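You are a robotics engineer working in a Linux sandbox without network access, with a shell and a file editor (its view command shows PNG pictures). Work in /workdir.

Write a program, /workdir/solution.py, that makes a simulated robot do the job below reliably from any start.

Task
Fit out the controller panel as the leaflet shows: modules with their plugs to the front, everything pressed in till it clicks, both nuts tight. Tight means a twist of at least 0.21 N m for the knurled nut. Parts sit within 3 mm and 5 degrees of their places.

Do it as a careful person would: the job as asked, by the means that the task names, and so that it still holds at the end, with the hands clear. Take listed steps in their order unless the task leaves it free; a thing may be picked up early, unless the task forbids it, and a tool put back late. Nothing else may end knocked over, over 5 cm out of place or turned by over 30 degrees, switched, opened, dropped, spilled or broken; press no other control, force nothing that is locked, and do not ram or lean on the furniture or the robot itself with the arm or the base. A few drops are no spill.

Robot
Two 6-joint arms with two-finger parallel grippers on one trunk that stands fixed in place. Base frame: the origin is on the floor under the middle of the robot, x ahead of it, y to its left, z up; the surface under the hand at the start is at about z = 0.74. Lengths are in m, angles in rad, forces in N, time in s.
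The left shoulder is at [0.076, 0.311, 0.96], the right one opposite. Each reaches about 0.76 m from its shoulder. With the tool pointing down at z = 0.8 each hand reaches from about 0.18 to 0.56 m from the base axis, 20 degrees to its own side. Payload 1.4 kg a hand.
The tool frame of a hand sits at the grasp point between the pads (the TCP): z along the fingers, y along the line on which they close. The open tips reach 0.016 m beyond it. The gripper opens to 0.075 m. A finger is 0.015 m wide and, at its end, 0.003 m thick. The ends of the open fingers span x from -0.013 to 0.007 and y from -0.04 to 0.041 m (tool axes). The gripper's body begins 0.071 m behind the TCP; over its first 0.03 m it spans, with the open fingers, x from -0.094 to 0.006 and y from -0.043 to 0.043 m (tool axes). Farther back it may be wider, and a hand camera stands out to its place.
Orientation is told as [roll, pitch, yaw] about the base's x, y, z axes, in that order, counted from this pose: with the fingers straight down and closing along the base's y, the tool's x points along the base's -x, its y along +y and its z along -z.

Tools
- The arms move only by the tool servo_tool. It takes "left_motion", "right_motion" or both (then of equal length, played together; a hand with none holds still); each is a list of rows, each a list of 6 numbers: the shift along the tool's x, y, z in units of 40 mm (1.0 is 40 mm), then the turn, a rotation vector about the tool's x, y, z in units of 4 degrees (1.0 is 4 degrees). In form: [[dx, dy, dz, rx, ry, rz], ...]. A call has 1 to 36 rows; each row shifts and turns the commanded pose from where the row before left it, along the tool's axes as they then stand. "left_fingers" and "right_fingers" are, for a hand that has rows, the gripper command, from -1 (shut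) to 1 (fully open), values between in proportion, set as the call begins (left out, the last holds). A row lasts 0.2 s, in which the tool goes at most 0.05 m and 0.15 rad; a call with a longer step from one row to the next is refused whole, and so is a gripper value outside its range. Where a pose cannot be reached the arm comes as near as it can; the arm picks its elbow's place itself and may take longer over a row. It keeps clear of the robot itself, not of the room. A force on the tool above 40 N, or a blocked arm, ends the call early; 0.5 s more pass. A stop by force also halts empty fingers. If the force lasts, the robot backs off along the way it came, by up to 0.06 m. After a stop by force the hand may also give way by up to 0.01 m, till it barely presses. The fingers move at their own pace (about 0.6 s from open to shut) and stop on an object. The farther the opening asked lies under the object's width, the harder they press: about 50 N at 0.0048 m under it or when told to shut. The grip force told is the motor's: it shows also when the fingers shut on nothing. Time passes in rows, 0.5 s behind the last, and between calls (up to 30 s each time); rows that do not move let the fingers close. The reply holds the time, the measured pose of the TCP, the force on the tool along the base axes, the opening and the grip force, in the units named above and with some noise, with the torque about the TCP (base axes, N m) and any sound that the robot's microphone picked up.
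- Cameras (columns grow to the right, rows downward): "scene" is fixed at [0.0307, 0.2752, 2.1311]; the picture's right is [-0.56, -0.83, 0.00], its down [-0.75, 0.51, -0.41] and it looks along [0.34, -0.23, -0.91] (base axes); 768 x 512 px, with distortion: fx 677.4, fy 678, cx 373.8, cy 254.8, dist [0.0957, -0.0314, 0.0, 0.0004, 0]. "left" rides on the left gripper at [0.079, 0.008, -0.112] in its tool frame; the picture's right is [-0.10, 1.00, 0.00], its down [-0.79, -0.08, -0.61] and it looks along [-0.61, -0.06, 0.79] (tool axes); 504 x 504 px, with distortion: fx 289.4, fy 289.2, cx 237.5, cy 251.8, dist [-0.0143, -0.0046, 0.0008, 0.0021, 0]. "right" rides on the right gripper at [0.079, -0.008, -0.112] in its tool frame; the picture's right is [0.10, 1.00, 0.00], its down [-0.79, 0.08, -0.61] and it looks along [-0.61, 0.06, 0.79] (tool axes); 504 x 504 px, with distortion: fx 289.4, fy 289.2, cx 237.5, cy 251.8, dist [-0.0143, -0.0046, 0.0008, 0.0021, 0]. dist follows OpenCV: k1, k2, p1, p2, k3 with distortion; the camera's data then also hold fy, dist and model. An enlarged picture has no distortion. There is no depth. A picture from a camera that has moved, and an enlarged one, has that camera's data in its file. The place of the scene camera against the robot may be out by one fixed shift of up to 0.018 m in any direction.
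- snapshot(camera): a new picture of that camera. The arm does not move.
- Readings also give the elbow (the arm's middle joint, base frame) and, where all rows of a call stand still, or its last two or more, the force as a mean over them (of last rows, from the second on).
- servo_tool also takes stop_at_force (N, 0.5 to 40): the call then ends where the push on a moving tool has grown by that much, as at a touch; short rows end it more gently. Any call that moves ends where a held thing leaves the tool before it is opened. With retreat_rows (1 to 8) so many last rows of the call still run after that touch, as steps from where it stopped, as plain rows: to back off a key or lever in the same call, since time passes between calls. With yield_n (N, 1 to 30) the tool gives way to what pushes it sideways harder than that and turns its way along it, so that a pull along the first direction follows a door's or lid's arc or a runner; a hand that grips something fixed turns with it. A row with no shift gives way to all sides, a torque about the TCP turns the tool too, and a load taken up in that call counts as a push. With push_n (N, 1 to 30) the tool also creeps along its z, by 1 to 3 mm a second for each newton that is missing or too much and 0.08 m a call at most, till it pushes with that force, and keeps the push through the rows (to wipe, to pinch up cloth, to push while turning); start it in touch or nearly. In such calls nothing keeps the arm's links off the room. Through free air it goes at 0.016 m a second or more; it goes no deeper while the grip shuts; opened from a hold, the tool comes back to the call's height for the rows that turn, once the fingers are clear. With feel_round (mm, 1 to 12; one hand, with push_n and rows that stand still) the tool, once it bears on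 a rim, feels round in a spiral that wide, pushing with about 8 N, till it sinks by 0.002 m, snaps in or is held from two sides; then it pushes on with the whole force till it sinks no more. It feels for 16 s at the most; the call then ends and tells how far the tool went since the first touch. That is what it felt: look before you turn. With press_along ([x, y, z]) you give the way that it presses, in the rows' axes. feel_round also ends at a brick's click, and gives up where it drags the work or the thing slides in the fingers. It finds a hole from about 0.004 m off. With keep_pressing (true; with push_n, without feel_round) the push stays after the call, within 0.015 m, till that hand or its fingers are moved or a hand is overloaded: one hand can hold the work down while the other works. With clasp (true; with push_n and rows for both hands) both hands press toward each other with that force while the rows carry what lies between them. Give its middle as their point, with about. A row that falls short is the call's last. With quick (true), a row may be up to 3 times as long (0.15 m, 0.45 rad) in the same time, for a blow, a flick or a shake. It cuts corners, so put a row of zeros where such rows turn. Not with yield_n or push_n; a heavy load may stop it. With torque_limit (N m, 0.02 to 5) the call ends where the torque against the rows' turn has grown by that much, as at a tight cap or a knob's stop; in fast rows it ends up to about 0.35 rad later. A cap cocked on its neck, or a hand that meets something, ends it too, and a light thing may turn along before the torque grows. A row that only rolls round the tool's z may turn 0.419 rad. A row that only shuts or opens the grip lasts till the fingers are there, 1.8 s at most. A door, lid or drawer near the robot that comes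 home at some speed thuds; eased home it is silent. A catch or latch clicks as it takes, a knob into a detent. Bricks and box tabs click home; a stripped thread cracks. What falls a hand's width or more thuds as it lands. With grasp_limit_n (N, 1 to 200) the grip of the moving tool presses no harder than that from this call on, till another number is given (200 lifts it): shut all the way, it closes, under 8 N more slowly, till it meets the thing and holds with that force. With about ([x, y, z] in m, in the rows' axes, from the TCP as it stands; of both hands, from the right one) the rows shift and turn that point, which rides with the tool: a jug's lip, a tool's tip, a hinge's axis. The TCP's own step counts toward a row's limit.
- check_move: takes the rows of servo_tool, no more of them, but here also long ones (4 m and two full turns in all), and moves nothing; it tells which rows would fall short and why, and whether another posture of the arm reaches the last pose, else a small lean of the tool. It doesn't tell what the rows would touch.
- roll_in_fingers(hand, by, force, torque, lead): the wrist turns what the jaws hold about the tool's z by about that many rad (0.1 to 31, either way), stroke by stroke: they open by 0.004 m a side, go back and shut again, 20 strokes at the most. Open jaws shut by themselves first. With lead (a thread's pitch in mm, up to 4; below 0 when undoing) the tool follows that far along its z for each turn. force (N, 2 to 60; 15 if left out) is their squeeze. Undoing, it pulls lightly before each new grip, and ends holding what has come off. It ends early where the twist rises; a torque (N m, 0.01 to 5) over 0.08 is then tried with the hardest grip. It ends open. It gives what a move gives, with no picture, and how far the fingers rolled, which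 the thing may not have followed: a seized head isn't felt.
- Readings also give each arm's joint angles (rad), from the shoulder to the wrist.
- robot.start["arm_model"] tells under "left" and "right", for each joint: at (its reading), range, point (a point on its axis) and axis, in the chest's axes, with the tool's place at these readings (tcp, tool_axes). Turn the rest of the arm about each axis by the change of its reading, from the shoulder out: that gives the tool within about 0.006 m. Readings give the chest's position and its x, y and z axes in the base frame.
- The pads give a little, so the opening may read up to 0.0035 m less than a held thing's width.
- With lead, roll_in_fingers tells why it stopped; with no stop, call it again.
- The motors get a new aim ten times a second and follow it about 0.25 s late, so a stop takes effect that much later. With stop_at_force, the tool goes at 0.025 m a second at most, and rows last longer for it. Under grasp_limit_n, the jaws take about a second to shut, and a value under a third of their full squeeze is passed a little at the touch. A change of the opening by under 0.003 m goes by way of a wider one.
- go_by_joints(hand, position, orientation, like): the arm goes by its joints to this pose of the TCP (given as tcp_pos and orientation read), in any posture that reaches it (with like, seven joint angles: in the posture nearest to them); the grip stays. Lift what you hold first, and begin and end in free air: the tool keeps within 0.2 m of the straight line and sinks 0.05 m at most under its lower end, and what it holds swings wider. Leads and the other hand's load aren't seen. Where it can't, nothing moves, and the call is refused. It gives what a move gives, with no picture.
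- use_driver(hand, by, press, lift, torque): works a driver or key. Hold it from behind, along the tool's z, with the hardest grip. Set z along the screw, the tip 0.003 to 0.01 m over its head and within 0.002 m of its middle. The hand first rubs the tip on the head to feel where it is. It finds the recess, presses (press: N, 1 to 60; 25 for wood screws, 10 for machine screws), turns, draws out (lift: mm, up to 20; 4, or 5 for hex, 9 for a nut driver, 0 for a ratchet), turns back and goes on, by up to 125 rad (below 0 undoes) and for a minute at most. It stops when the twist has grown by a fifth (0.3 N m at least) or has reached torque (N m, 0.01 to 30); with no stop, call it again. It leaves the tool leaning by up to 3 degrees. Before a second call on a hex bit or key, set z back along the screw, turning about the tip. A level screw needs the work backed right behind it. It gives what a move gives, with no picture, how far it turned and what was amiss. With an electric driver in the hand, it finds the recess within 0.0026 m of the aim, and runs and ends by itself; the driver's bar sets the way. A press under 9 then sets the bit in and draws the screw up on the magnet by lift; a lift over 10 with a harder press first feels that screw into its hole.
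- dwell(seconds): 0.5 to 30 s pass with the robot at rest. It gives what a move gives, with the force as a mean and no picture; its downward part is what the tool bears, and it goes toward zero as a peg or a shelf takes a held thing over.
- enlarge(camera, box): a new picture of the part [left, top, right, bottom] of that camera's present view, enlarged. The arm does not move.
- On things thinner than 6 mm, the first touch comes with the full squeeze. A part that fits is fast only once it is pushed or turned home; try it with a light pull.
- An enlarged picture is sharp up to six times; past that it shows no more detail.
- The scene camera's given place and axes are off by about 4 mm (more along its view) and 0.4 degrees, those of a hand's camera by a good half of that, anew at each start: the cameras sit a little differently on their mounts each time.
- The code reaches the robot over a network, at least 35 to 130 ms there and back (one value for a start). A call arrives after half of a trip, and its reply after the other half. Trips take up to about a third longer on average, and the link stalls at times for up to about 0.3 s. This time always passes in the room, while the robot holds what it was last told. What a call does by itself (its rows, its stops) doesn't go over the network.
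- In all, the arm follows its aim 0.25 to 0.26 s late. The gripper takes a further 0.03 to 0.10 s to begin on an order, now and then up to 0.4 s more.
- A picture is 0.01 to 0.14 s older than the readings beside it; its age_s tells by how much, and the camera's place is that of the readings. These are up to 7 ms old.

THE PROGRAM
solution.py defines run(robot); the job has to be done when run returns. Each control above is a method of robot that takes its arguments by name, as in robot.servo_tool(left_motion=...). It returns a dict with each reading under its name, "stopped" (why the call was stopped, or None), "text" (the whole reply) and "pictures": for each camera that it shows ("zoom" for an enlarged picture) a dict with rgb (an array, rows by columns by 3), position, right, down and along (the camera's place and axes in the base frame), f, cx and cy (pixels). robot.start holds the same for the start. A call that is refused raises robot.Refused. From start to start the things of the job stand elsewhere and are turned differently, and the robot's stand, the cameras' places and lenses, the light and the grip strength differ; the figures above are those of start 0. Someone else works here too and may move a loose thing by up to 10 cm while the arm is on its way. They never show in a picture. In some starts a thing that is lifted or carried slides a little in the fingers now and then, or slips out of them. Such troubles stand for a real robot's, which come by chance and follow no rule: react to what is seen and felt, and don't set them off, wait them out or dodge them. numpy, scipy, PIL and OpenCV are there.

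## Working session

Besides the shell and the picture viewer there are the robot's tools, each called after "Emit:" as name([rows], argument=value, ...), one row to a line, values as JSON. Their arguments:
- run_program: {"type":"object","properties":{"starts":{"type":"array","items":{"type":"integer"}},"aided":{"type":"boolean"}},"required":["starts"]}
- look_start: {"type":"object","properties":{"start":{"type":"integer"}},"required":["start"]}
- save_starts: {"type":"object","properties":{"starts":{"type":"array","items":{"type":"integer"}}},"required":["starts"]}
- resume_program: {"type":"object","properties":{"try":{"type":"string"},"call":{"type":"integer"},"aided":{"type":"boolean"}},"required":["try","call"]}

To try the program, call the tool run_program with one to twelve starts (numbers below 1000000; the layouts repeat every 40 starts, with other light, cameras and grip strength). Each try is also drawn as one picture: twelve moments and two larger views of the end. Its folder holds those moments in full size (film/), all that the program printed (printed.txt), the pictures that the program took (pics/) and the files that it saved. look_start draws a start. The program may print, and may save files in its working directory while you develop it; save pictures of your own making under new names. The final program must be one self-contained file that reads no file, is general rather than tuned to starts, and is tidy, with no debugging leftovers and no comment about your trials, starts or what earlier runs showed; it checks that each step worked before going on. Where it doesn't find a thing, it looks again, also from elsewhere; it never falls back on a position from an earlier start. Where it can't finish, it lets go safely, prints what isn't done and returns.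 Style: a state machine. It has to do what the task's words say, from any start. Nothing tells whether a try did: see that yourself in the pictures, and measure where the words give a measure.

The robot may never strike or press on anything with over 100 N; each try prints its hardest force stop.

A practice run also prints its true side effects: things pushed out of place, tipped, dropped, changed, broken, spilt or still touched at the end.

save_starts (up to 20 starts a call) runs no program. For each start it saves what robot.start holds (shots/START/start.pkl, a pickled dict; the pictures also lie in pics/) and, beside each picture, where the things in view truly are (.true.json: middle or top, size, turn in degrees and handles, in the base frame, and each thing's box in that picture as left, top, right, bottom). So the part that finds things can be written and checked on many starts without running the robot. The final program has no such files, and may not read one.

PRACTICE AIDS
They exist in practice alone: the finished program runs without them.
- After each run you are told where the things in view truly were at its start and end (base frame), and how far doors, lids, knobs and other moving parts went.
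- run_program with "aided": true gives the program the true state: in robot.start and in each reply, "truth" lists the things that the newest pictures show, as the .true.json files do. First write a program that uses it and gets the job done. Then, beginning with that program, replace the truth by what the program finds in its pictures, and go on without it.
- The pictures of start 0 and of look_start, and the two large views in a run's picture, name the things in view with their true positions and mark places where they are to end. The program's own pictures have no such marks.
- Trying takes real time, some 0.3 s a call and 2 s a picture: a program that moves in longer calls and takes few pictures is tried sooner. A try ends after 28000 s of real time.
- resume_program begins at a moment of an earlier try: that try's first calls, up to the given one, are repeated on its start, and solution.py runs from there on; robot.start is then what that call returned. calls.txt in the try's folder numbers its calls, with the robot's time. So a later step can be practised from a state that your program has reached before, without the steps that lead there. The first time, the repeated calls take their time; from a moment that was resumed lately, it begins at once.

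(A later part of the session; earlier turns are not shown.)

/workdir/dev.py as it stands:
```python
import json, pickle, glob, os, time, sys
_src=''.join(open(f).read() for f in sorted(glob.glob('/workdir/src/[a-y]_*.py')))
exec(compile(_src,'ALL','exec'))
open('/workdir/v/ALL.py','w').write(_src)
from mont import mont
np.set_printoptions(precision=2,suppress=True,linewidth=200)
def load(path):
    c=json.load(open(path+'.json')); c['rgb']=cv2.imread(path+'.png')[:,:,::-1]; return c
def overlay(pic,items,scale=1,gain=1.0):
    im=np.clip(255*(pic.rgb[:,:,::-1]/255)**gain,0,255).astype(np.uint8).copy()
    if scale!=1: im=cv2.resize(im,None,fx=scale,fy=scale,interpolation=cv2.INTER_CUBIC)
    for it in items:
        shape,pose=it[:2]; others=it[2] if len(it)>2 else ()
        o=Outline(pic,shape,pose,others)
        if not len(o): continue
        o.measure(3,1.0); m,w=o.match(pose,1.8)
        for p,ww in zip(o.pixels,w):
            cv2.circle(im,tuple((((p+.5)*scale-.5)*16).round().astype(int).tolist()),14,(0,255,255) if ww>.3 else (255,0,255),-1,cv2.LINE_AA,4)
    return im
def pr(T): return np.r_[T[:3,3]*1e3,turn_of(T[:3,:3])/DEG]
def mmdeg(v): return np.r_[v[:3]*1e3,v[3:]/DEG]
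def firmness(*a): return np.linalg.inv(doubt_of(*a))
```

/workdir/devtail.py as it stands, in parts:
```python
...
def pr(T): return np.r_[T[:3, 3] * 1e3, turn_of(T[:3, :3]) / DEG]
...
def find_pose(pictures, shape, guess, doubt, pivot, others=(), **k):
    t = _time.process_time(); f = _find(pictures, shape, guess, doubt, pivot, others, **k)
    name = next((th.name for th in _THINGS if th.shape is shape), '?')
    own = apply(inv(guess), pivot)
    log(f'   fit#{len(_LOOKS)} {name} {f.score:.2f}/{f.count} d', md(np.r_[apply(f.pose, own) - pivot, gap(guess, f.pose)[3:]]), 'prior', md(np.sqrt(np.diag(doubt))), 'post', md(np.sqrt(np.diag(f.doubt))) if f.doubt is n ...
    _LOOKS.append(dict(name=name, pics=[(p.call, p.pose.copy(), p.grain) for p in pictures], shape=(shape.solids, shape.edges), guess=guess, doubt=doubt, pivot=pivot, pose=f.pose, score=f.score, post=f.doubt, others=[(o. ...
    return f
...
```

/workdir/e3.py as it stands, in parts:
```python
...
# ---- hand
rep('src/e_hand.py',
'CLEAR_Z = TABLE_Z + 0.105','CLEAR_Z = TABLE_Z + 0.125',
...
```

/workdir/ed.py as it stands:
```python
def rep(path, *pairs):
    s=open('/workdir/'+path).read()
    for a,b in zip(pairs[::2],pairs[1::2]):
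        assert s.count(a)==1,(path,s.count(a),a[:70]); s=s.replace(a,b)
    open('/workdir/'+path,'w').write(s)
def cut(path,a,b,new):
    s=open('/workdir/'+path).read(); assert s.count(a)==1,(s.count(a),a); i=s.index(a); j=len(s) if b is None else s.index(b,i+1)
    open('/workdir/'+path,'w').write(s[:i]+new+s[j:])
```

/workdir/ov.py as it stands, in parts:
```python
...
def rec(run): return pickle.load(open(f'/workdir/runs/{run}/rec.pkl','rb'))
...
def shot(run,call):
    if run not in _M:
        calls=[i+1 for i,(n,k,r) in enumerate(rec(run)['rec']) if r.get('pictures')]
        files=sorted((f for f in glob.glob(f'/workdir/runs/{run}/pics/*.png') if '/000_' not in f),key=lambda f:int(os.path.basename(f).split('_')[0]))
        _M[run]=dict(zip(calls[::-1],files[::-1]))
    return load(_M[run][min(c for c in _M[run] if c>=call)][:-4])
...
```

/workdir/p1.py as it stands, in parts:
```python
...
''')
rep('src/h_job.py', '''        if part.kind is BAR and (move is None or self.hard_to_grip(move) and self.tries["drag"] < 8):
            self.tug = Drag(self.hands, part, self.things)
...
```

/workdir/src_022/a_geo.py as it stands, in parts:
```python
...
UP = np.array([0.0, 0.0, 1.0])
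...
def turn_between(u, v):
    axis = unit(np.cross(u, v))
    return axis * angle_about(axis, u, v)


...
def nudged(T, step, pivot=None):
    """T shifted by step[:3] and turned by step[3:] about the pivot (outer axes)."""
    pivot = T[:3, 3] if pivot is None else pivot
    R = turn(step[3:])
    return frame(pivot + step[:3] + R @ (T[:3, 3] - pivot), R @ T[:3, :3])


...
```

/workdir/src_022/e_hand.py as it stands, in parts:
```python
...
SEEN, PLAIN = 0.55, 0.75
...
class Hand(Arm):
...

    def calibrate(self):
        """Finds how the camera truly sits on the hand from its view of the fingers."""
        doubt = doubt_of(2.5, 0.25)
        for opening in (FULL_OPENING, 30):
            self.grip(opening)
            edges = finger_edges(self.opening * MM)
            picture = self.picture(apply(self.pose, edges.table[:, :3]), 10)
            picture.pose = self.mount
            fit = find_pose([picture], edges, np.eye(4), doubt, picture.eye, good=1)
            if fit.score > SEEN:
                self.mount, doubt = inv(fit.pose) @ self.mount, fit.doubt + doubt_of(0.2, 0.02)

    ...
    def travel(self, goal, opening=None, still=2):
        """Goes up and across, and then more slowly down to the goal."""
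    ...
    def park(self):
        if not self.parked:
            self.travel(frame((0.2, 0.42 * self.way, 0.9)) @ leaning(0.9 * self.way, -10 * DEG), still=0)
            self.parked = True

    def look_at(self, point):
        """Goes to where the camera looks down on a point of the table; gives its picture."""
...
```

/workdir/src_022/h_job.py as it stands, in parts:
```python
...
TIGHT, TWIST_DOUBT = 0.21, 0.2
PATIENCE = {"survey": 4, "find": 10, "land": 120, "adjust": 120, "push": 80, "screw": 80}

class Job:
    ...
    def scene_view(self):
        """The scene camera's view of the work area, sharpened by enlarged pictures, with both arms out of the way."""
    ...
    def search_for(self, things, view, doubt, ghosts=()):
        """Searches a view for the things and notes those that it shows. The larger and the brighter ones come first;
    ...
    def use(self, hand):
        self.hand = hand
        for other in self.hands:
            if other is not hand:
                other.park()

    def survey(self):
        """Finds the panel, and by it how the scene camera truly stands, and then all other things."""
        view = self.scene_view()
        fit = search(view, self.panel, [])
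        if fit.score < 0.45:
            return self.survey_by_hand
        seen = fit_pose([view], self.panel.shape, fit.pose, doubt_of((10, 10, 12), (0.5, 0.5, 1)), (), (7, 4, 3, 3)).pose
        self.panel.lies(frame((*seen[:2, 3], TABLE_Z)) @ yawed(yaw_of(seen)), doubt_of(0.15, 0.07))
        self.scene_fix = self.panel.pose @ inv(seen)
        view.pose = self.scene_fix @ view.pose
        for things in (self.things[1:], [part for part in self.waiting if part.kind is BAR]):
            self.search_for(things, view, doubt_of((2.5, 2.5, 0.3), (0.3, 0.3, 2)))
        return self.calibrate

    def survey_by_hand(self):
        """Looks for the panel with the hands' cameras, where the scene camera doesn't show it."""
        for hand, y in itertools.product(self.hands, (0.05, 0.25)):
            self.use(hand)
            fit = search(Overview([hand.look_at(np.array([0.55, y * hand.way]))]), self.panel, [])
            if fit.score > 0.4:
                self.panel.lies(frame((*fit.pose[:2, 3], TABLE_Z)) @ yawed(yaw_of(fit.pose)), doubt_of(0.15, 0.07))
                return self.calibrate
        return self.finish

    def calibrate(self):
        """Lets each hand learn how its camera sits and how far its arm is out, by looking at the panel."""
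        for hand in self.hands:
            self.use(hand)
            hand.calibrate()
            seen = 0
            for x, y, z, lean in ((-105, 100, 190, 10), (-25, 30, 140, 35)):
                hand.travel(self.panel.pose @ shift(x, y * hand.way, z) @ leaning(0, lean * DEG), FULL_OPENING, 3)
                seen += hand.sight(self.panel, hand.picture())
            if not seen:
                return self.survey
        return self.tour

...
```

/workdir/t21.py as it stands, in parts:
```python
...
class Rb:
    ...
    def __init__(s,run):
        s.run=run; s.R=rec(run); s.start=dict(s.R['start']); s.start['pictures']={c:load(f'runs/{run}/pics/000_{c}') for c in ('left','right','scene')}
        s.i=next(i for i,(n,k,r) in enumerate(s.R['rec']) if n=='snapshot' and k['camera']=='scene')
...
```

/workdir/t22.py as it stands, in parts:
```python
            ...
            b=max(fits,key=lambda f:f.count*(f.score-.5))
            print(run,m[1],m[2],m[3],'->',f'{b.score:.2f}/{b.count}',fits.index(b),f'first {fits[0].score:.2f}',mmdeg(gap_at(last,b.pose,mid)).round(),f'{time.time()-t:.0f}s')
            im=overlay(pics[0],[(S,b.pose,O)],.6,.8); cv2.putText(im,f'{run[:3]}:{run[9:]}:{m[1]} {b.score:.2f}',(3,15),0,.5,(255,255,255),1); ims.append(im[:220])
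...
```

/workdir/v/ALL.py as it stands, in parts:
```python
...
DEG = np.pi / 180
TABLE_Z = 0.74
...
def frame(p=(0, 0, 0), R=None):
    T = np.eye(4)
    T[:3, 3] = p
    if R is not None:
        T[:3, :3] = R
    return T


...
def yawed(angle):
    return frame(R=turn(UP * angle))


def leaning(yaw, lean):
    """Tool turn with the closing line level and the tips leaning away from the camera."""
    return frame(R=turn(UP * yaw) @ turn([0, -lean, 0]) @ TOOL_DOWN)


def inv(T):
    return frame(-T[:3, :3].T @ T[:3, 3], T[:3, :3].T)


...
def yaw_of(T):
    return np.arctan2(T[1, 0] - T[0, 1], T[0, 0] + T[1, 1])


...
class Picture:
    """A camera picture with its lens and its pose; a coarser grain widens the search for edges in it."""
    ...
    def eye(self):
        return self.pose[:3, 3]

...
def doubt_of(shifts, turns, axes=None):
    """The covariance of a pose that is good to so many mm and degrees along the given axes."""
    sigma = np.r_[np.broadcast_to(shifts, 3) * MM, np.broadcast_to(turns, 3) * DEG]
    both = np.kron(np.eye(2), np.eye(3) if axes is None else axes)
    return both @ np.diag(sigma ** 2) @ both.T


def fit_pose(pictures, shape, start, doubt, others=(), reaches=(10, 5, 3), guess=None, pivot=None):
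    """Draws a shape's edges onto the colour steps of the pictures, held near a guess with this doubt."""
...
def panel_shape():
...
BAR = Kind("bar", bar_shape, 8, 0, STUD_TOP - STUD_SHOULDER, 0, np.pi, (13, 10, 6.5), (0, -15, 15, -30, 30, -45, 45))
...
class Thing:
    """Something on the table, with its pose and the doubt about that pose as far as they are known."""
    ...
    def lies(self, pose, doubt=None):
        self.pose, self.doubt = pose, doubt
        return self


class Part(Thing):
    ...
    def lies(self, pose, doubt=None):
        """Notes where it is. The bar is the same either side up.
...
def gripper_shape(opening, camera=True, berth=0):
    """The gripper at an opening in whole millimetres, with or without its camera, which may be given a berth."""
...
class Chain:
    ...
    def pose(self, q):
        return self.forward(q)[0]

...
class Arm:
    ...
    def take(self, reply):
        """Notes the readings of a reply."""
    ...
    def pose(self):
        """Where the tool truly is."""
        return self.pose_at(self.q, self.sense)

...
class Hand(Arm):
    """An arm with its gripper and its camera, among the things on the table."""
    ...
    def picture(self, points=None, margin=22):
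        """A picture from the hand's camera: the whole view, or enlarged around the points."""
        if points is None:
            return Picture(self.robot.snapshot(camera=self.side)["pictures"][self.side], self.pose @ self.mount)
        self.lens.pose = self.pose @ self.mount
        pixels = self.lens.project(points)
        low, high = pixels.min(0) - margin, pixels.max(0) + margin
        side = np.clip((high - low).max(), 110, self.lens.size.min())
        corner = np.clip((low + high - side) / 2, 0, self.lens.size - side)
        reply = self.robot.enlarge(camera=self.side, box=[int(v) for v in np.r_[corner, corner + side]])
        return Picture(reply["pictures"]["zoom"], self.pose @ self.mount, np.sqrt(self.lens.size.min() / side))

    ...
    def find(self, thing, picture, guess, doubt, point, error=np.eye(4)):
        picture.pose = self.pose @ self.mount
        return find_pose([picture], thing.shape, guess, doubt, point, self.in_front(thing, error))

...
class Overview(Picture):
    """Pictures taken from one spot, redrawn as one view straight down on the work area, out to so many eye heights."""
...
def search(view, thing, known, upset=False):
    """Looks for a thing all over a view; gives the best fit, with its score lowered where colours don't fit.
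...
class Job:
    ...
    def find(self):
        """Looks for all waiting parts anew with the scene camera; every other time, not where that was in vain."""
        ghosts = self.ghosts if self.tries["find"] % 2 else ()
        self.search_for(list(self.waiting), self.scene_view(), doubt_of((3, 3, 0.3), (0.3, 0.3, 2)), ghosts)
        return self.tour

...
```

```bash
cd /workdir && sed -n 1,125p src/a_geo.py | grep -n "^def \|^[A-Z_]* =" | head -40; sed -n 1,40p ov.py; cat > t24.py <<'E'
from ov import *
run='023_start125'; R=rec(run)
class Rb: start=dict(R['start'],pictures={c:load(f'runs/{run}/pics/000_{c}') for c in ('left','right','scene')})
panel=Thing('panel',panel_shape())
for i,(n,k,r) in enumerate(R['rec']):
    if n=='snapshot' and k['camera']!='scene':
        h=Hand(Rb,k['camera'],[panel]); h.take(R['rec'][i-1][2]); pic=Picture(shot(run,i+1),h.pose@h.mount)
        for known in ([],[Thing('g',gripper_shape(75,False),True).lies(h.pose)]):
            t=time.time(); f=search(Overview([pic]),panel,known); print(i,f'{f.score:.2f}',None if f.pose is None else pr(f.pose),end=' ')
            if f.pose is not None:
                g=h.find(panel,pic,f.pose,doubt_of(12,3),f.pose[:3,3]); level=nudged(g.pose,np.r_[0,0,0,turn_between(g.pose[:3,2],UP)],pic.eye)
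                print(f'-> {g.score:.2f}/{g.count}',pr(g.pose),pr(level),f'{time.time()-t:.0f}s')
E
python t24.py; grep -m1 -o "panel \[[^]]*\]" runs/023_start12[1236]/log.txt
```

```text
13:MM = 1e-3
14:DEG = np.pi / 180
15:TABLE_Z = 0.74
16:UP = np.array([0.0, 0.0, 1.0])
17:TOOL_DOWN = np.diag([-1.0, 1.0, -1.0])
18:HANDS = ("left", "right")
23:def unit(v):
28:def turn(rotvec):
32:def turn_of(R):
36:def turned_about(axis, angle, v):
42:def angle_about(axis, u, v):
47:def turn_between(u, v):
52:def frame(p=(0, 0, 0), R=None):
60:def shift(x=0.0, y=0.0, z=0.0):
65:def yawed(angle):
69:def leaning(yaw, lean):
74:def inv(T):
78:def apply(T, points):
82:def nudged(T, step, pivot=None):
89:def gap(T, goal):
94:def gap_at(T, goal, pivot):
99:def between(T, goal, share):
103:def raised(T, height):
107:def yaw_of(T):
111:def tilt_of(T):
115:def upward_axis(T):
120:def wrapped(angle, period=2 * np.pi):
124:def ramp(x, low, high):
"""ov.py RUN look1 look2 ... : overlays of logged fits; 'c12' shows the picture of call 12"""
from dev import *
def rec(run): return pickle.load(open(f'/workdir/runs/{run}/rec.pkl','rb'))
_M={}
def shot(run,call):
    if run not in _M:
        calls=[i+1 for i,(n,k,r) in enumerate(rec(run)['rec']) if r.get('pictures')]
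        files=sorted((f for f in glob.glob(f'/workdir/runs/{run}/pics/*.png') if '/000_' not in f),key=lambda f:int(os.path.basename(f).split('_')[0]))
        _M[run]=dict(zip(calls[::-1],files[::-1]))
    return load(_M[run][min(c for c in _M[run] if c>=call)][:-4])
def mk(solids,edges=()):
    s=Shape();s.solids=list(solids);s.edges=list(edges);return s
def look(run,R,i):
    L=R['looks'][i]
    return [Picture(shot(run,c),T,g) for c,T,g in L['pics']],mk(*L['shape']),[(mk(s),T,k) for s,T,k in L['others']],L
if __name__=='__main__':
    ims=[];cols=4;scale=.75
    for a in sys.argv[1:]:
        if '_' in a: run=a;R=rec(run)
        elif a[0]=='s': scale=float(a[1:])
        elif a[0]=='n': cols=int(a[1:])
        elif a[0]=='c':
            im=(255*(shot(run,int(a[1:]))['rgb'][:,:,::-1]/255)**.75).astype(np.uint8).copy();cv2.putText(im,a,(5,20),0,.7,(255,255,255),2);ims.append(im)
        else:
            pics,S,O,L=look(run,R,int(a))
            for p in pics:
                im=overlay(p,[(S,L['pose'],O)],gain=.75);cv2.putText(im,f"{a} {L['name']} {L['score']:.2f}",(5,20),0,.7,(255,255,255),2);ims.append(im)
    mont(ims,min(cols,len(ims)),'/workdir/v/a.png',scale)
8 0.32 [570.38   8.02 740.31  -0.02   0.08  -3.73] -> 0.89/383 [568.55   8.9  747.72  -2.38  -0.98  -3.28] [564.02  20.84 739.1    0.     0.    -3.28] 7s
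8 0.38 [570.41   8.09 740.38  -0.01   0.1   -3.67] -> 0.89/383 [568.55   8.9  747.72  -2.38  -0.98  -3.28] [564.03  20.84 739.11  -0.    -0.    -3.28] 7s
10 0.12 [566.17  14.87 739.96   0.03  -0.03  -6.17] -> 0.92/264 [565.91  16.84 755.4   -1.65  -2.02  -2.89] [556.32  25.1  740.41   0.    -0.    -2.89] 8s
10 0.14 [566.28  14.61 739.98   0.04  -0.04  -6.52] -> 0.92/264 [565.92  16.82 755.38  -1.66  -2.02  -2.89] [556.3   25.1  740.35   0.     0.    -2.89] 7s
13 0.21 [583.77  36.68 740.05  -0.06  -0.01   1.39] -> 0.88/316 [582.24  31.55 752.26  -0.64  -3.87  -0.58] [563.35  34.79 740.87  -0.     0.    -0.58] 7s
13 0.27 [585.32  35.23 740.11  -0.16  -0.04  -0.43] -> 0.88/320 [582.24  31.5  752.27  -0.7   -3.86  -0.61] [563.39  35.02 741.09  -0.     0.    -0.61] 8s
15 0.09 [ 594.52 -130.88  740.      0.02    0.06   19.16] -> 0.31/322 [ 603.27 -135.67  743.47   -0.35    0.11   14.48] [ 603.61 -133.91  744.68   -0.      0.     14.48] 6s
15 0.09 [ 594.86 -130.97  739.96    0.01    0.07   19.07] -> 0.33/305 [ 602.85 -107.73  739.88    3.24    0.5    14.46] [ 607.39 -123.6   734.88   -0.      0.     14.46] 6s
runs/023_start121/log.txt:panel [568.  40. 740.   0.   0.  -0.]
runs/023_start122/log.txt:panel [551.  33. 740.   0.   0.  -0.]
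runs/023_start123/log.txt:panel [556.  44. 740.   0.   0.   0.]
runs/023_start126/log.txt:panel [582.  58. 740.   0.   0.   1.]
```

```bash
cd /workdir && python - <<'E'
from ed import *
rep('src/e_hand.py','''        if not self.parked:
            self.travel(frame((0.2, 0.42 * self.way, 0.9)) @ leaning(0.9 * self.way, -10 * DEG), still=0)
''','''        """Swings out to the side, where the arm hides nothing from the scene camera."""
        if not self.parked:
            self.travel(frame((0.07, 0.5 * self.way, 0.94)) @ leaning(1.5 * self.way, 0), still=0)
''')
cut('src/h_job.py','''    def survey(self):''','''    def calibrate(self):''','''    def survey(self):
        """Finds the panel, and by it how the scene camera truly stands, and then all other things."""
        self.scene_fix = np.eye(4)
        view = self.scene_view()
        fit = search(view, self.panel, [])
        if fit.score < 0.45:
            return self.survey_by_hand
        fit = fit_pose([view], self.panel.shape, fit.pose, doubt_of((10, 10, 12), (0.5, 0.5, 1)), (), (7, 4, 3, 3))
        self.note_panel(fit.pose)
        self.scene_fix = self.panel.pose @ inv(fit.pose)
        view.pose = self.scene_fix @ view.pose
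        for things in (self.things[1:], [part for part in self.waiting if part.kind is BAR]):
            self.search_for(things, view, doubt_of((2.5, 2.5, 0.3), (0.3, 0.3, 2)))
        return self.calibrate

    def survey_by_hand(self):
        """Looks for the panel with the hands' cameras, where the scene camera doesn't show it."""
        self.scene_fix = np.eye(4)
        for thing in self.things:
            thing.pose = None
        for y, hand in itertools.product((0.05, 0.25), self.hands):
            self.use(hand)
            picture = hand.look_at(np.array([0.55, y * hand.way]))
            fit = search(Overview([picture]), self.panel, [])
            if fit.pose is not None:
                fit = hand.find(self.panel, picture, fit.pose, doubt_of(12, 3), fit.pose[:3, 3])
            if fit.score > PLAIN:
                self.note_panel(nudged(fit.pose, np.r_[0, 0, 0, turn_between(fit.pose[:3, 2], UP)], picture.eye))
                return self.calibrate
        return self.survey

    def note_panel(self, pose):
        """The panel lies level on the table, and all else is measured against it."""
        self.panel.lies(frame((*pose[:2, 3], TABLE_Z)) @ yawed(yaw_of(pose)), doubt_of(0.15, 0.07))

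''')
rep('src/h_job.py','''            if not seen:
                return self.survey
''','''            if not seen:
                return self.survey_by_hand
''','PATIENCE = {"survey": 4,','PATIENCE = {"survey": 4, "survey_by_hand": 4,')
E
sed -n '/def survey(self)/,/def find(self)/p' src/h_job.py | tail -22; grep -n "TROUBLE" runs/023_*/log.txt | cut -c1-150
```

```text
                self.note_panel(nudged(fit.pose, np.r_[0, 0, 0, turn_between(fit.pose[:3, 2], UP)], picture.eye))
                return self.calibrate
        return self.survey

    def note_panel(self, pose):
        """The panel lies level on the table, and all else is measured against it."""
        self.panel.lies(frame((*pose[:2, 3], TABLE_Z)) @ yawed(yaw_of(pose)), doubt_of(0.15, 0.07))

    def calibrate(self):
        """Lets each hand learn how its camera sits and how far its arm is out, by looking at the panel."""
        for hand in self.hands:
            self.use(hand)
            hand.calibrate()
            seen = 0
            for x, y, z, lean in ((-105, 100, 190, 10), (-25, 30, 140, 35)):
                hand.travel(self.panel.pose @ shift(x, y * hand.way, z) @ leaning(0, lean * DEG), FULL_OPENING, 3)
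                seen += hand.sight(self.panel, hand.picture())
            if not seen:
                return self.survey_by_hand
        return self.tour

    def find(self):
runs/023_start121/log.txt:1109:[753 1306s]     TROUBLE out of reach
runs/023_start123/log.txt:495:[341 500s]     TROUBLE stopped in row 6 (left hand): the force on the tool passed its limit at 40 N (the readings are fr
runs/023_start123/log.txt:833:[562 844s]     TROUBLE stopped in row 4 (right hand): the force on the tool passed its limit at 40 N (the readings are f
runs/023_start123/log.txt:1095:[729 1243s]     TROUBLE stopped in row 15 (left hand): the held thing left the tool; the commanded pose is now the meas
runs/023_start126/log.txt:223:[156 219s]     TROUBLE stopped in row 10 (left hand): the arm was blocked (hand on something outside); the commanded pos
runs/023_start128/log.txt:1083:[741 1352s]     TROUBLE stopped in row 18 (left hand): the held thing left the tool; the commanded pose is now the meas
runs/023_start130/log.txt:807:[532 745s]     TROUBLE stopped in row 6 (right hand): the force on the tool passed its limit at 40 N (the readings are f
runs/023_start137/log.txt:979:[669 1088s]     TROUBLE stopped in row 12 (left hand): the held thing left the tool; the commanded pose is now the measu
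runs/023_start137/log.txt:991:[695 1124s]     TROUBLE stopped in row 6 (left hand): the held thing left the tool; the commanded pose is now the measur
runs/023_start137/log.txt:1003:[724 1168s]     TROUBLE stopped in row 19 (left hand): the held thing left the tool; the commanded pose is now the meas
runs/023_start138/log.txt:219:[159 210s]     TROUBLE stopped in row 10 (left hand): the arm was blocked (hand on something outside); the commanded pos
runs/023_start138/log.txt:791:[515 706s]     TROUBLE stopped in row 16 (right hand): the force on the tool passed its limit at 40 N (the readings are 
runs/023_start138/log.txt:997:[672 1079s]     TROUBLE stopped in row 21 (left hand): the held thing left the tool; the commanded pose is now the measu
runs/023_start139/log.txt:857:[553 818s]     TROUBLE stopped in row 4 (right hand): the arm was blocked (hand on something outside); the commanded pos
runs/023_start139/log.txt:872:[568 847s]     TROUBLE stopped in row 4 (right hand): the arm was blocked (hand on something outside); the commanded pos
runs/023_start139/log.txt:1079:[727 1269s]     TROUBLE stopped in row 22 (left hand): the held thing left the tool; the commanded pose is now the meas
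```

```bash
cd /workdir && sed -n 478,512p runs/023_start123/log.txt | cut -c1-210; echo ......; sed -n 812,850p runs/023_start123/log.txt | cut -c1-210
```

```text
[331 485s]     orange relay left lean 34 to 0 tip [ 1.  0. 18.] skew 0 seat dz 0 cost 0.8
[331 485s] == hover orange relay
[334 490s]    fit#178 orange relay 0.81/49 d [ 0.5 -0.1 -0.2 -0.   0.2  0. ] prior [2.  0.6 2.  0.7 2.  0.7] post [0.9 0.2 0.5 0.5 1.2 0.7] 0.0s
[334 490s]    fit#179 panel 0.87/700 d [-0.   1.3 -0.9  0.  -0.1 -0.7] prior [3.2 3.  2.4 0.5 0.5 0.6] post [0.2 0.1 0.2 0.1 0.1 0.1] 0.1s
[336 492s]    fit#180 panel 0.95/694 d [-0.4  1.   0.4  0.2 -0.2  0.3] prior [0.8 0.8 0.7 0.2 0.2 0.2] post [0.1 0.  0.1 0.  0.1 0. ] 0.1s
[336 492s]    fit#181 orange relay 0.94/121 d [-0.1 -0.   0.1 -0.1 -0.3 -0.1] prior [1.  0.6 1.  0.7 1.  0.7] post [0.4 0.1 0.2 0.3 0.4 0.6] 0.0s
[336 492s] == land orange relay
[338 495s]    fit#182 panel 0.96/637 d [-0.8  0.4 -0.9 -0.1 -0.3  0. ] prior [2.  2.  2.  0.6 0.6 0.6] post [0.1 0.  0.1 0.  0.1 0. ] 0.1s
[338 495s]    fit#183 orange relay 0.92/143 d [-0.3  0.   0.  -0.1 -0.   0. ] prior [1.  0.6 1.  0.7 1.  0.7] post [0.3 0.1 0.2 0.2 0.3 0.5] 0.0s
[338 495s]     in place [ 1.7  1.   4.2 -0.   0.4 -0.1]
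[338 495s]     miss [ 1.7  1.  -1.8 -0.   0.4 -0.1] F [ 0.7 -1.6  5.8]
[338 495s] == push orange relay
[339 498s]     pressed l lean 34 asked 16.0 step [ 0.  0. -4.] got [ 0.6 -1.5 -3.5] moved [ 0.1  0.7 -1.3  0.1 -0.3  0.2]
[340 498s]    fit#184 panel 0.96/609 d [ 0.   2.3 -1.5 -0.   0.1  0.2] prior [2.  2.  2.  0.6 0.6 0.6] post [0.1 0.  0.1 0.  0.1 0. ] 0.1s
[340 498s]    fit#185 orange relay 0.92/143 d [-0.1  0.   0.  -0.   0.   0.1] prior [1.  0.6 1.  0.7 1.  0.7] post [0.3 0.1 0.2 0.2 0.3 0.5] 0.0s
[340 498s]     in place [ 1.1  0.   3.6  0.  -0.2 -0.1]
[341 500s]    >> servo_tool stopped in row 6 (left hand): the force on the tool passed its limit at 40 N (the readings are from after the stop); the commanded pose is now the measured one heard: snap | stopped 
[341 500s]     TROUBLE stopped in row 6 (left hand): the force on the tool passed its limit at 40 N (the readings are from after the stop); the commanded pose is now the measured one
[341 500s] == recover orange relay
[341 500s] == let_go orange relay
[345 504s] == check orange relay
[346 504s]    fit#186 panel 0.96/700 d [ 0.7  0.8 -0.8 -0.2 -0.1  0.2] prior [1.5 1.5 1.3 0.3 0.3 0.3] post [0.1 0.  0.1 0.  0.  0. ] 0.1s
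[346 504s]    fit#187 orange relay 0.99/143 d [ 0.2  0.2 -0.4  0.3  0.4  0.1] prior [1. 1. 3. 2. 2. 2.] post [0.3 0.2 0.2 0.3 0.3 0.4] 0.0s
[346 504s]     off seat [ 0.2  0.2 -0.4  0.3  0.4  0.1]
[346 504s] == fitted orange relay
[346 504s]     errors ('l', array([ 14.,  10.,  -7.,   1.,  36., -37.]), array([-19.,  12.,   3.])) ('r', array([ 3.,  2., 19., 42., 24., -0.]), array([-3., 16.,  1.]))
[346 504s] == choose orange relay
[346 504s] == plan teal relay
[346 504s]     teal relay right lean 50 from 80 to 90 tip [ 0.  5. 20.] skew 0 seat dz 0 cost 1.6
[346 504s] == approach teal relay
[350 516s]    fit#188 teal relay 0.86/63 d [-2.8  2.6 -3.5  0.   0.   0.8] prior [6.8 5.2 3.7 1.1 1.4 2.6] post [0.4 0.9 0.5 0.7 0.6 1.6] 0.0s
[350 516s] == pick teal relay
[352 518s]    fit#189 teal relay 0.94/183 d [-0.2  0.6  0.5  0.8 -0.3 -0.4] prior [3.3 3.2 1.1 0.9 0.9 1.7] post [0.2 0.4 0.1 0.5 0.2 0.6] 0.0s
[356 524s]    fit#190 teal relay 0.82/150 d [ 0.1  0.2  0.7  0.8  1.3 -0.1] prior [0.8 3.  3.  3.  0.9 0.7] post [0.1 0.3 0.1 0.8 0.2 0.6] 0.0s
[356 524s]     opening 27.3 hold vs plan [-0.9  1.2 -0.5  0.6  1.4 -0.1]
......
[547 811s]     still home red fuse True [ 0.2  0.1 -0.1 -0.1 -0.6  0.2]
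[547 811s]     cpu 4s
[547 811s] == choose red fuse
[547 811s] == plan tin bar
[547 811s]     tin bar right lean 50 from -49 to 90 tip [26. -0.  2.] skew 30 seat dz 8 cost 10.3
[547 811s]     tug right tool [ -4.9   0.2  16.8   3.2 140.   -1.2] hooked True spot [-77.5  -1.9   5. ] way [-99.9   4.6   0. ] cost 8.1 bar [ 664.1 -262.9  744.5   -0.2    0.2  100.6]
[547 811s] == drag tin bar
[550 819s]    fit#315 tin bar 0.96/134 d [-0.1  2.6  1.1  0.4 -1.2  0.6] prior [4.7 6.2 4.9 0.6 1.3 2.1] post [2.7 0.4 1.5 0.4 0.7 0.7] 0.0s
[552 821s]    fit#316 tin bar 0.98/131 d [ 0.8  0.1 -0.5  0.  -0.3  0.1] prior [3.2 3.7 2.9 0.5 0.8 1. ] post [2.5 0.4 1.1 0.3 0.6 0.7] 0.0s
[556 831s]     bar now [ 614.1 -259.1  745.    -1.3   -1.1  101.2]
[556 831s] == look_around tin bar
[558 834s]    fit#317 panel 0.86/365 d [-2.  -2.8 -1.5 -0.3  0.1  0.2] prior [5.9 4.5 4.7 0.6 0.7 0.6] post [0.6 0.7 0.6 0.2 0.2 0.1] 0.1s
[558 834s]    search tin bar 0.87
[558 834s]     tin bar [ 579. -252.  740.   -1.   -0.   87.]
[558 834s] == choose tin bar
[558 834s] == plan tin bar
[558 834s]     tin bar right lean 40 from 87 to 90 tip [-28.   0.   1.] skew 0 seat dz 0 cost 9.8
[558 834s] == approach tin bar
[561 842s]    fit#318 tin bar 0.97/89 d [ 8.  -2.5 -3.1  0.2 -0.   0.3] prior [7.2 7.  3.8 0.9 1.2 2.1] post [0.2 0.8 0.5 0.3 0.9 0.1] 0.3s
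[561 842s] == pick tin bar
[562 844s]    >> servo_tool stopped in row 4 (right hand): the force on the tool passed its limit at 40 N (the readings are from after the stop); the commanded pose is now the measured one stopped in row 4 (rig
[562 844s]     TROUBLE stopped in row 4 (right hand): the force on the tool passed its limit at 40 N (the readings are from after the stop); the commanded pose is now the measured one
[562 844s] == recover tin bar
[565 849s] == look_around tin bar
[567 853s]    fit#319 panel 0.88/380 d [ 0.3 -0.5  2.6  0.  -0.1 -0.1] prior [7.5 5.3 4.5 0.7 0.8 0.8] post [0.4 0.7 0.5 0.2 0.2 0.1] 0.1s
[567 853s]    search tin bar 0.80 94 [ 579. -252.  740.] up [ -0.  -0. 100.]
[567 853s]     tin bar [ 579. -252.  740.   -0.    0.   87.]
[567 853s] == choose tin bar
[567 853s] == plan tin bar
[567 853s]     tin bar right lean 40 from 87 to 90 tip [-28.   0.   1.] skew 0 seat dz 0 cost 9.6
[567 853s] == approach tin bar
[570 864s]    fit#320 tin bar 0.96/94 d [ 7.2 -0.9 -2.4 -0.1 -0.1  0. ] prior [6.9 6.8 3.2 0.9 1.2 2.1] post [0.2 0.8 0.5 0.3 0.9 0.1] 0.3s
[570 864s] == pick tin bar
[572 866s]    fit#321 tin bar 0.97/157 d [ 3.  -0.3 -0.4  0.2 -0.   0. ] prior [3.9 3.9 1.7 0.6 1.  0.6] post [0.1 0.4 0.2 0.1 0.4 0.1] 0.0s
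[574 868s]    fit#322 tin bar 0.96/133 d [ 1.4 -0.1 -0.1  0.1  0.1 -0.2] prior [2.7 2.8 1.3 0.5 0.7 0.5] post [0.1 0.4 0.2 0.1 0.4 0.1] 0.1s
[577 873s] == plan tin bar
[577 873s]     brass nut right lean 20 from -2 to -0 tip [-4.  0.  2.] skew 0 stand [360.   0. 740.   0.   0.   0.] cost 4.4
[577 873s] == approach brass nut
[580 883s]    fit#323 brass nut 0.04/61 d [-0.7  0.2 -0.3  0.   0.1  0. ] prior [ 5.   4.5  3.1  0.9  1.  10.9] post [ 2.2  1.3  2.1  0.9  0.9 10.9] 0.3s
```

```bash
cd /workdir && sed -n '/def approach(self)/,/def land(self)/p' src/h_job.py
```

```text
    def approach(self):
        """Goes over the part and makes sure that it is still there."""
        hand, part, move = self.move.hand, self.part, self.move
        self.use(hand)
        openings = np.minimum(move.span + np.array([18, 13, 8]), FULL_OPENING)
        costs = strain(hand, np.array([part.footing @ move.entry] * 3), openings, self.planner.terrain)
        self.failures.append(move)
        hand.travel(self.above(25), openings[np.argmin(costs + [0, 0.3, 1])])
        self.origin = part.pose
        if not hand.sight(part, hand.picture()):
            return self.look_around
        self.failures.pop()
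        return self.way_home() or (self.plan if self.has_moved(8, 10) else self.pick)

    def has_moved(self, shifts, turns):
        """Whether the part lies more than so many mm or degrees from where the move was planned for it."""
        moved = gap(self.origin, self.part.pose)
        return np.linalg.norm(moved[:3]) > shifts * MM or np.linalg.norm(moved[3:]) > turns * DEG

    def pick(self):
        """Lowers the fingers around the part, shuts them and lifts it. For a flat one they bear on the table."""
        hand, part, move = self.hand, self.part, self.move
        self.failures.append(move)
        hand.sounds.clear()
        for height in (6, 3):
            hand.glide([self.above(height)], 0.5 if height > 3 else 0.2)
            if not hand.sight_closely(part, hand.close_up(part, part.pose)):
                return self.look_around
            if self.has_moved(15, 20):
                return self.plan
            aside = (inv(self.above(height)) @ hand.pose)[1, 3] / MM
            if abs(aside) < (hand.opening - move.span) / 2 - 2.5:
                break
        entry = part.footing @ move.entry
        hand.glide([entry], 0.2)
        short = gap(entry, hand.pose)[2]
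        if short > 1.5 * MM:
            hand.glide([raised(entry, -0.5 * short)], 0.2)
        if gap(entry, hand.pose)[2] > 5 * MM:
            hand.lift(30)
            self.failures += [move, move]
            return self.find if len(self.failures) > 5 else self.plan
        if part.on_table and apply(entry, PAD * MM)[:, 2].min() < TABLE_Z + 4.5 * MM:
            force = -UP * (8 if part.kind is BAR else 2.5)
            hand.send(hand.aim + np.outer((0.5, 1), hand.bend(hand.q, force, entry[:3, 3])))
        slide = (inv(hand.pose) @ entry)[:3, 3] * (1, 0, 1)
        with contextlib.suppress(Blocked):
            hand.send(hand.aim, 0, still=3)
        if not move.width - 4.5 < hand.opening < move.width + 7:
            hand.relax()
            hand.grip(min(move.span + 12, FULL_OPENING))
            hand.lift(30)
            return self.look_around
        hand.load, hand.hold = part, frame(slide) @ inv(move.held)
        self.origin, part.pose, part.clicked = part.footing, None, False
        hand.lift(45, 0.5)
        if hand.reading("finger_force") < 15:
            part.pose = self.origin
            hand.release(12)
            hand.lift(25)
            return self.look_around
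        hand.search_load(hand.close_up(part, hand.pose @ hand.hold), 3)
        self.misses = 0
        return self.carry

    def carry(self):
        """Chooses where to take the part, as it now lies in the fingers."""
        front_seen = self.part.kind is not MODULE or tilt_of(self.origin) < 45 * DEG
        ready = self.part is self.waiting[0] and front_seen and (self.hand.holds_firmly or self.tries["set_down"] > 3)
        self.move = self.planner.load_to_seat(self.hand) if ready else None
        return self.set_down if self.move is None else self.hover

    def set_down(self):
        """Stands the part on the table, to be taken anew."""
        hand, part = self.hand, self.part
        move = self.planner.load_to_stand(hand) or self.planner.load_to_table(hand)
        target = self.origin if move is None else move.target
        hand.travel(raised(target, 25 * MM) @ inv(hand.hold))
        hand.sight_load(hand.close_up(part, hand.pose @ hand.hold), 3, 4)
        hand.glide([raised(target, 14 * MM) @ inv(hand.hold)], 0.3)
        Descent(hand, target @ inv(hand.hold), target[:3, 3]).run(2.0)
        hand.relax()
        spot = (hand.pose @ hand.hold)[:3, 3]
        part.lies(frame((*spot[:2], target[2, 3]), target[:3, :3]), doubt_of((6, 6, 0.5), (0.7, 0.7, 4)))
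        hand.release(8)
        hand.lift(30)
        return self.look_around

    # ------------------------------------------------------------ fitting

    def over_seat(self, height):
        """The part's pose so many mm above where it first touches the panel."""
        part, target = self.part, self.move.target
        return raised(target, part.goal[2, 3] + (part.kind.touch + height) * MM - target[2, 3])

    def hover(self):
        """Brings the part over its seat and measures both."""
        hand, part = self.hand, self.part
        point = self.over_seat(0)[:3, 3]
        steps = np.array([(0, 0, 32), (0, -14, 32), (0, 14, 32), (0, 0, 50), (0, 0, 70)])
        poses = np.array([shift(*self.panel.pose[:3, :3] @ step) @ self.over_seat(0) for step in steps])
        costs = (self.planner.terrain.crowding(poses, part.shape.skin) + [0, 0.3, 0.3, 1.2, 1.8]
                 + lenient_strain(hand, poses @ inv(hand.hold), round(hand.opening), self.planner.terrain))
        hand.travel(poses[costs.argmin()] @ inv(hand.hold))
        picture, hold = hand.picture(), hand.hold
        seen = hand.search_load(picture, 2)
        if not (hand.sight(self.panel, picture, point) and seen):
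            return self.back_off
        if np.linalg.norm(gap(hold, hand.hold)[3:]) > 6 * DEG:
            return self.carry
        hand.glide([self.over_seat(15) @ inv(hand.hold)], 0.3)
        picture = hand.close_up(part, hand.pose @ hand.hold, part.goal)
        hand.sight(self.panel, picture, point)
        hand.sight_load(picture, 1, 1)
        self.descent = Descent(hand, self.over_seat(0) @ inv(hand.hold), point)
        return self.land

    def sunk(self, miss):
        """How many mm the part is in at such a miss; for the bar, at its higher end."""
        return -miss[2] / MM - BAR_HOLE * abs(miss[3]) * (self.part.kind is BAR)

    def land(self):
```

```bash
cd /workdir && cat > q13.py <<'E'
from ov import *
run=sys.argv[1]; R=rec(run)['rec']
for c in range(int(sys.argv[2]),int(sys.argv[3])+1):
    n,k,r=R[c-1]; s='left' if 'left_motion' in k or k.get('hand')=='left' or k.get('camera')=='left' else 'right'
    m=np.array(k.get(s+'_motion',[[0]*6]))
    print(c,n,s[0],len(m),'sum',(m.sum(0)*[40,40,40,4,4,4]).round(0),k.get(s+'_fingers'),'pos',np.array(r[s+'_tcp_pos'])*1e3,'ori',np.degrees(r[s+'_orientation']).round(),'F',r[s+'_wrist_force'],'T',r[s+'_wrist_torque'],'q',np.array(r[s+'_joint angles']).round(2),r.get('heard'),(r['stopped'] or '')[:60])
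E
python q13.py 023_start123 559 565; sed -n 850,875p runs/023_start123/log.txt | cut -c1-200; python ov.py 023_start123 c558 c561 c570 s.9 n3
```

```text
559 servo_tool r 16 sum [ -83. -121.   53.  -26.  -22.  -82.] -0.06666666666666665 pos [ 593.5 -304.2  891.6] ori [-13. -40.  96.] F [-6.8, 2.3, -1.9] T [-0.03, -0.03, -0.04] q [-0.16  1.08  0.    0.6   1.38  0.84 -1.71] None 
560 servo_tool r 9 sum [58. 14. 78. -5.  1.  4.] None pos [ 597.9 -300.8  794.6] ori [ -6. -41.  92.] F [-8.7, 0.7, 0.1] T [-0.05, -0.16, 0.01] q [-0.14  1.34  0.    0.47  1.35  0.85 -1.71] None 
[580 883s]    fit#323 brass nut 0.04/61 d [-0.7  0.2 -0.3  0.   0.1  0. ] prior [ 5.   4.5  3.1  0.9  1.  10.9] post [ 2.2  1.3  2.1  0.9  0.9 10.9] 0.3s
[580 883s] == look_around brass nut
[582 886s]    fit#324 panel 0.91/173 d [-2.4 -1.5 -0.7 -0.1  0.4 -0.2] prior [7.5 5.1 5.3 0.6 0.8 0.7] post [0.9 0.9 1.1 0.3 0.2 0.2] 0.0s
[582 886s]    search brass nut 0.87 61 [ 500. -301.  740.] up [ -0.   0. 100.]
[582 886s]     brass nut [ 500. -301.  740.    0.    0.   -3.]
[582 886s] == choose brass nut
[582 886s] == plan tin bar
[582 886s]     tin bar right lean 50 from 72 to 90 tip [-26.   0.   2.] skew 15 seat dz 8 cost 9.7
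[582 886s] == approach tin bar
[585 894s]    fit#325 tin bar 0.94/79 d [-8.1  2.4 -0.3  0.1  0.8  0.2] prior [3.7 3.7 3.3 0.6 0.9 0.5] post [0.4 1.1 0.5 0.2 0.5 0.2] 0.3s
[585 894s] == pick tin bar
[587 896s]    fit#326 tin bar 0.87/185 d [-0.6  0.1  0.3 -0.2 -0.9  0.2] prior [1.9 2.1 1.1 0.4 0.6 0.3] post [0.2 0.5 0.2 0.1 0.3 0.1] 0.0s
[593 904s]    fit#327 tin bar 0.80/162 d [ 2.4  5.3 -2.7  1.9  0.1  0.5] prior [1.1 2.9 3.  2.9 1.1 0.7] post [0.1 0.4 0.1 0.1 0.3 0.1] 0.4s
[593 904s]     opening 21.1 hold vs plan [10.2 -0.1  3.1  0.7 -1.8  0.5]
[593 904s] == carry tin bar
[593 904s]     tin bar right lean 48 to 90 tip [-37.   0.  -1.] skew 0 seat dz 8 cost 0.5
[593 904s] == hover tin bar
[595 908s]    fit#328 tin bar 0.93/53 d [-0.1  0.2 -1.  -0.8  0.1  0.7] prior [0.6 2.  2.  2.  0.7 0.7] post [0.3 1.5 0.4 0.2 0.6 0.3] 0.0s
[595 908s]    fit#329 panel 0.92/576 d [ 5.9  4.7  2.6  0.6 -0.3  0.1] prior [3.4 2.8 2.8 0.5 0.6 0.4] post [0.1 0.2 0.1 0.1 0.1 0.1] 0.9s
[597 911s]    fit#330 panel 0.94/635 d [ 0.8 -0.2  0.8  0.3  0.  -0.1] prior [0.9 0.8 1.  0.2 0.2 0.2] post [0.1 0.1 0.1 0.1 0.  0. ] 0.1s
[597 911s]    fit#331 tin bar 0.91/96 d [0.2 0.1 0.4 0.2 0.4 0.4] prior [0.6 1.  1.  1.  0.7 0.7] post [0.1 0.6 0.1 0.1 0.5 0.1] 0.0s
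[597 911s] == land tin bar
[599 914s]    fit#332 panel 0.93/576 d [-0.6  0.5 -0.8 -0.   0.2 -0. ] prior [2.  2.  2.  0.6 0.6 0.6] post [0.1 0.1 0.1 0.1 0.1 0. ] 0.1s
[599 914s]    fit#333 tin bar 0.93/114 d [-0.1 -0.3 -0.3  0.2 -0.2  0.5] prior [0.6 1.  1.  1.  0.7 0.7] post [0.1 0.6 0.1 0.1 0.4 0.1] 0.0s
[599 914s]     in place [ 0.5 -1.8 24.9  0.4 -1.2  0.5]
[599 914s]     miss [ 0.5 -1.8 -0.   0.4 -1.2  0.5] F [ 0.2 -0.7  3.1]Traceback (most recent call last):
  File "/workdir/q13.py", line 6, in <module>
    print(c,n,s[0],len(m),'sum',(m.sum(0)*[40,40,40,4,4,4]).round(0),k.get(s+'_fingers'),'pos',np.array(r[s+'_tcp_pos'])*1e3,'ori',np.degrees(r[s+'_orientation']).round(),'F',r[s+'_wrist_force'],'T',r[s+'_wrist_torque'],'q',np.array(r[s+'_joint angles']).round(2),r.get('heard'),(r['stopped'] or '')[:60])
                                                                                                        ~^^^^^^^^^^^^^^
KeyError: 'right_tcp_pos'
```

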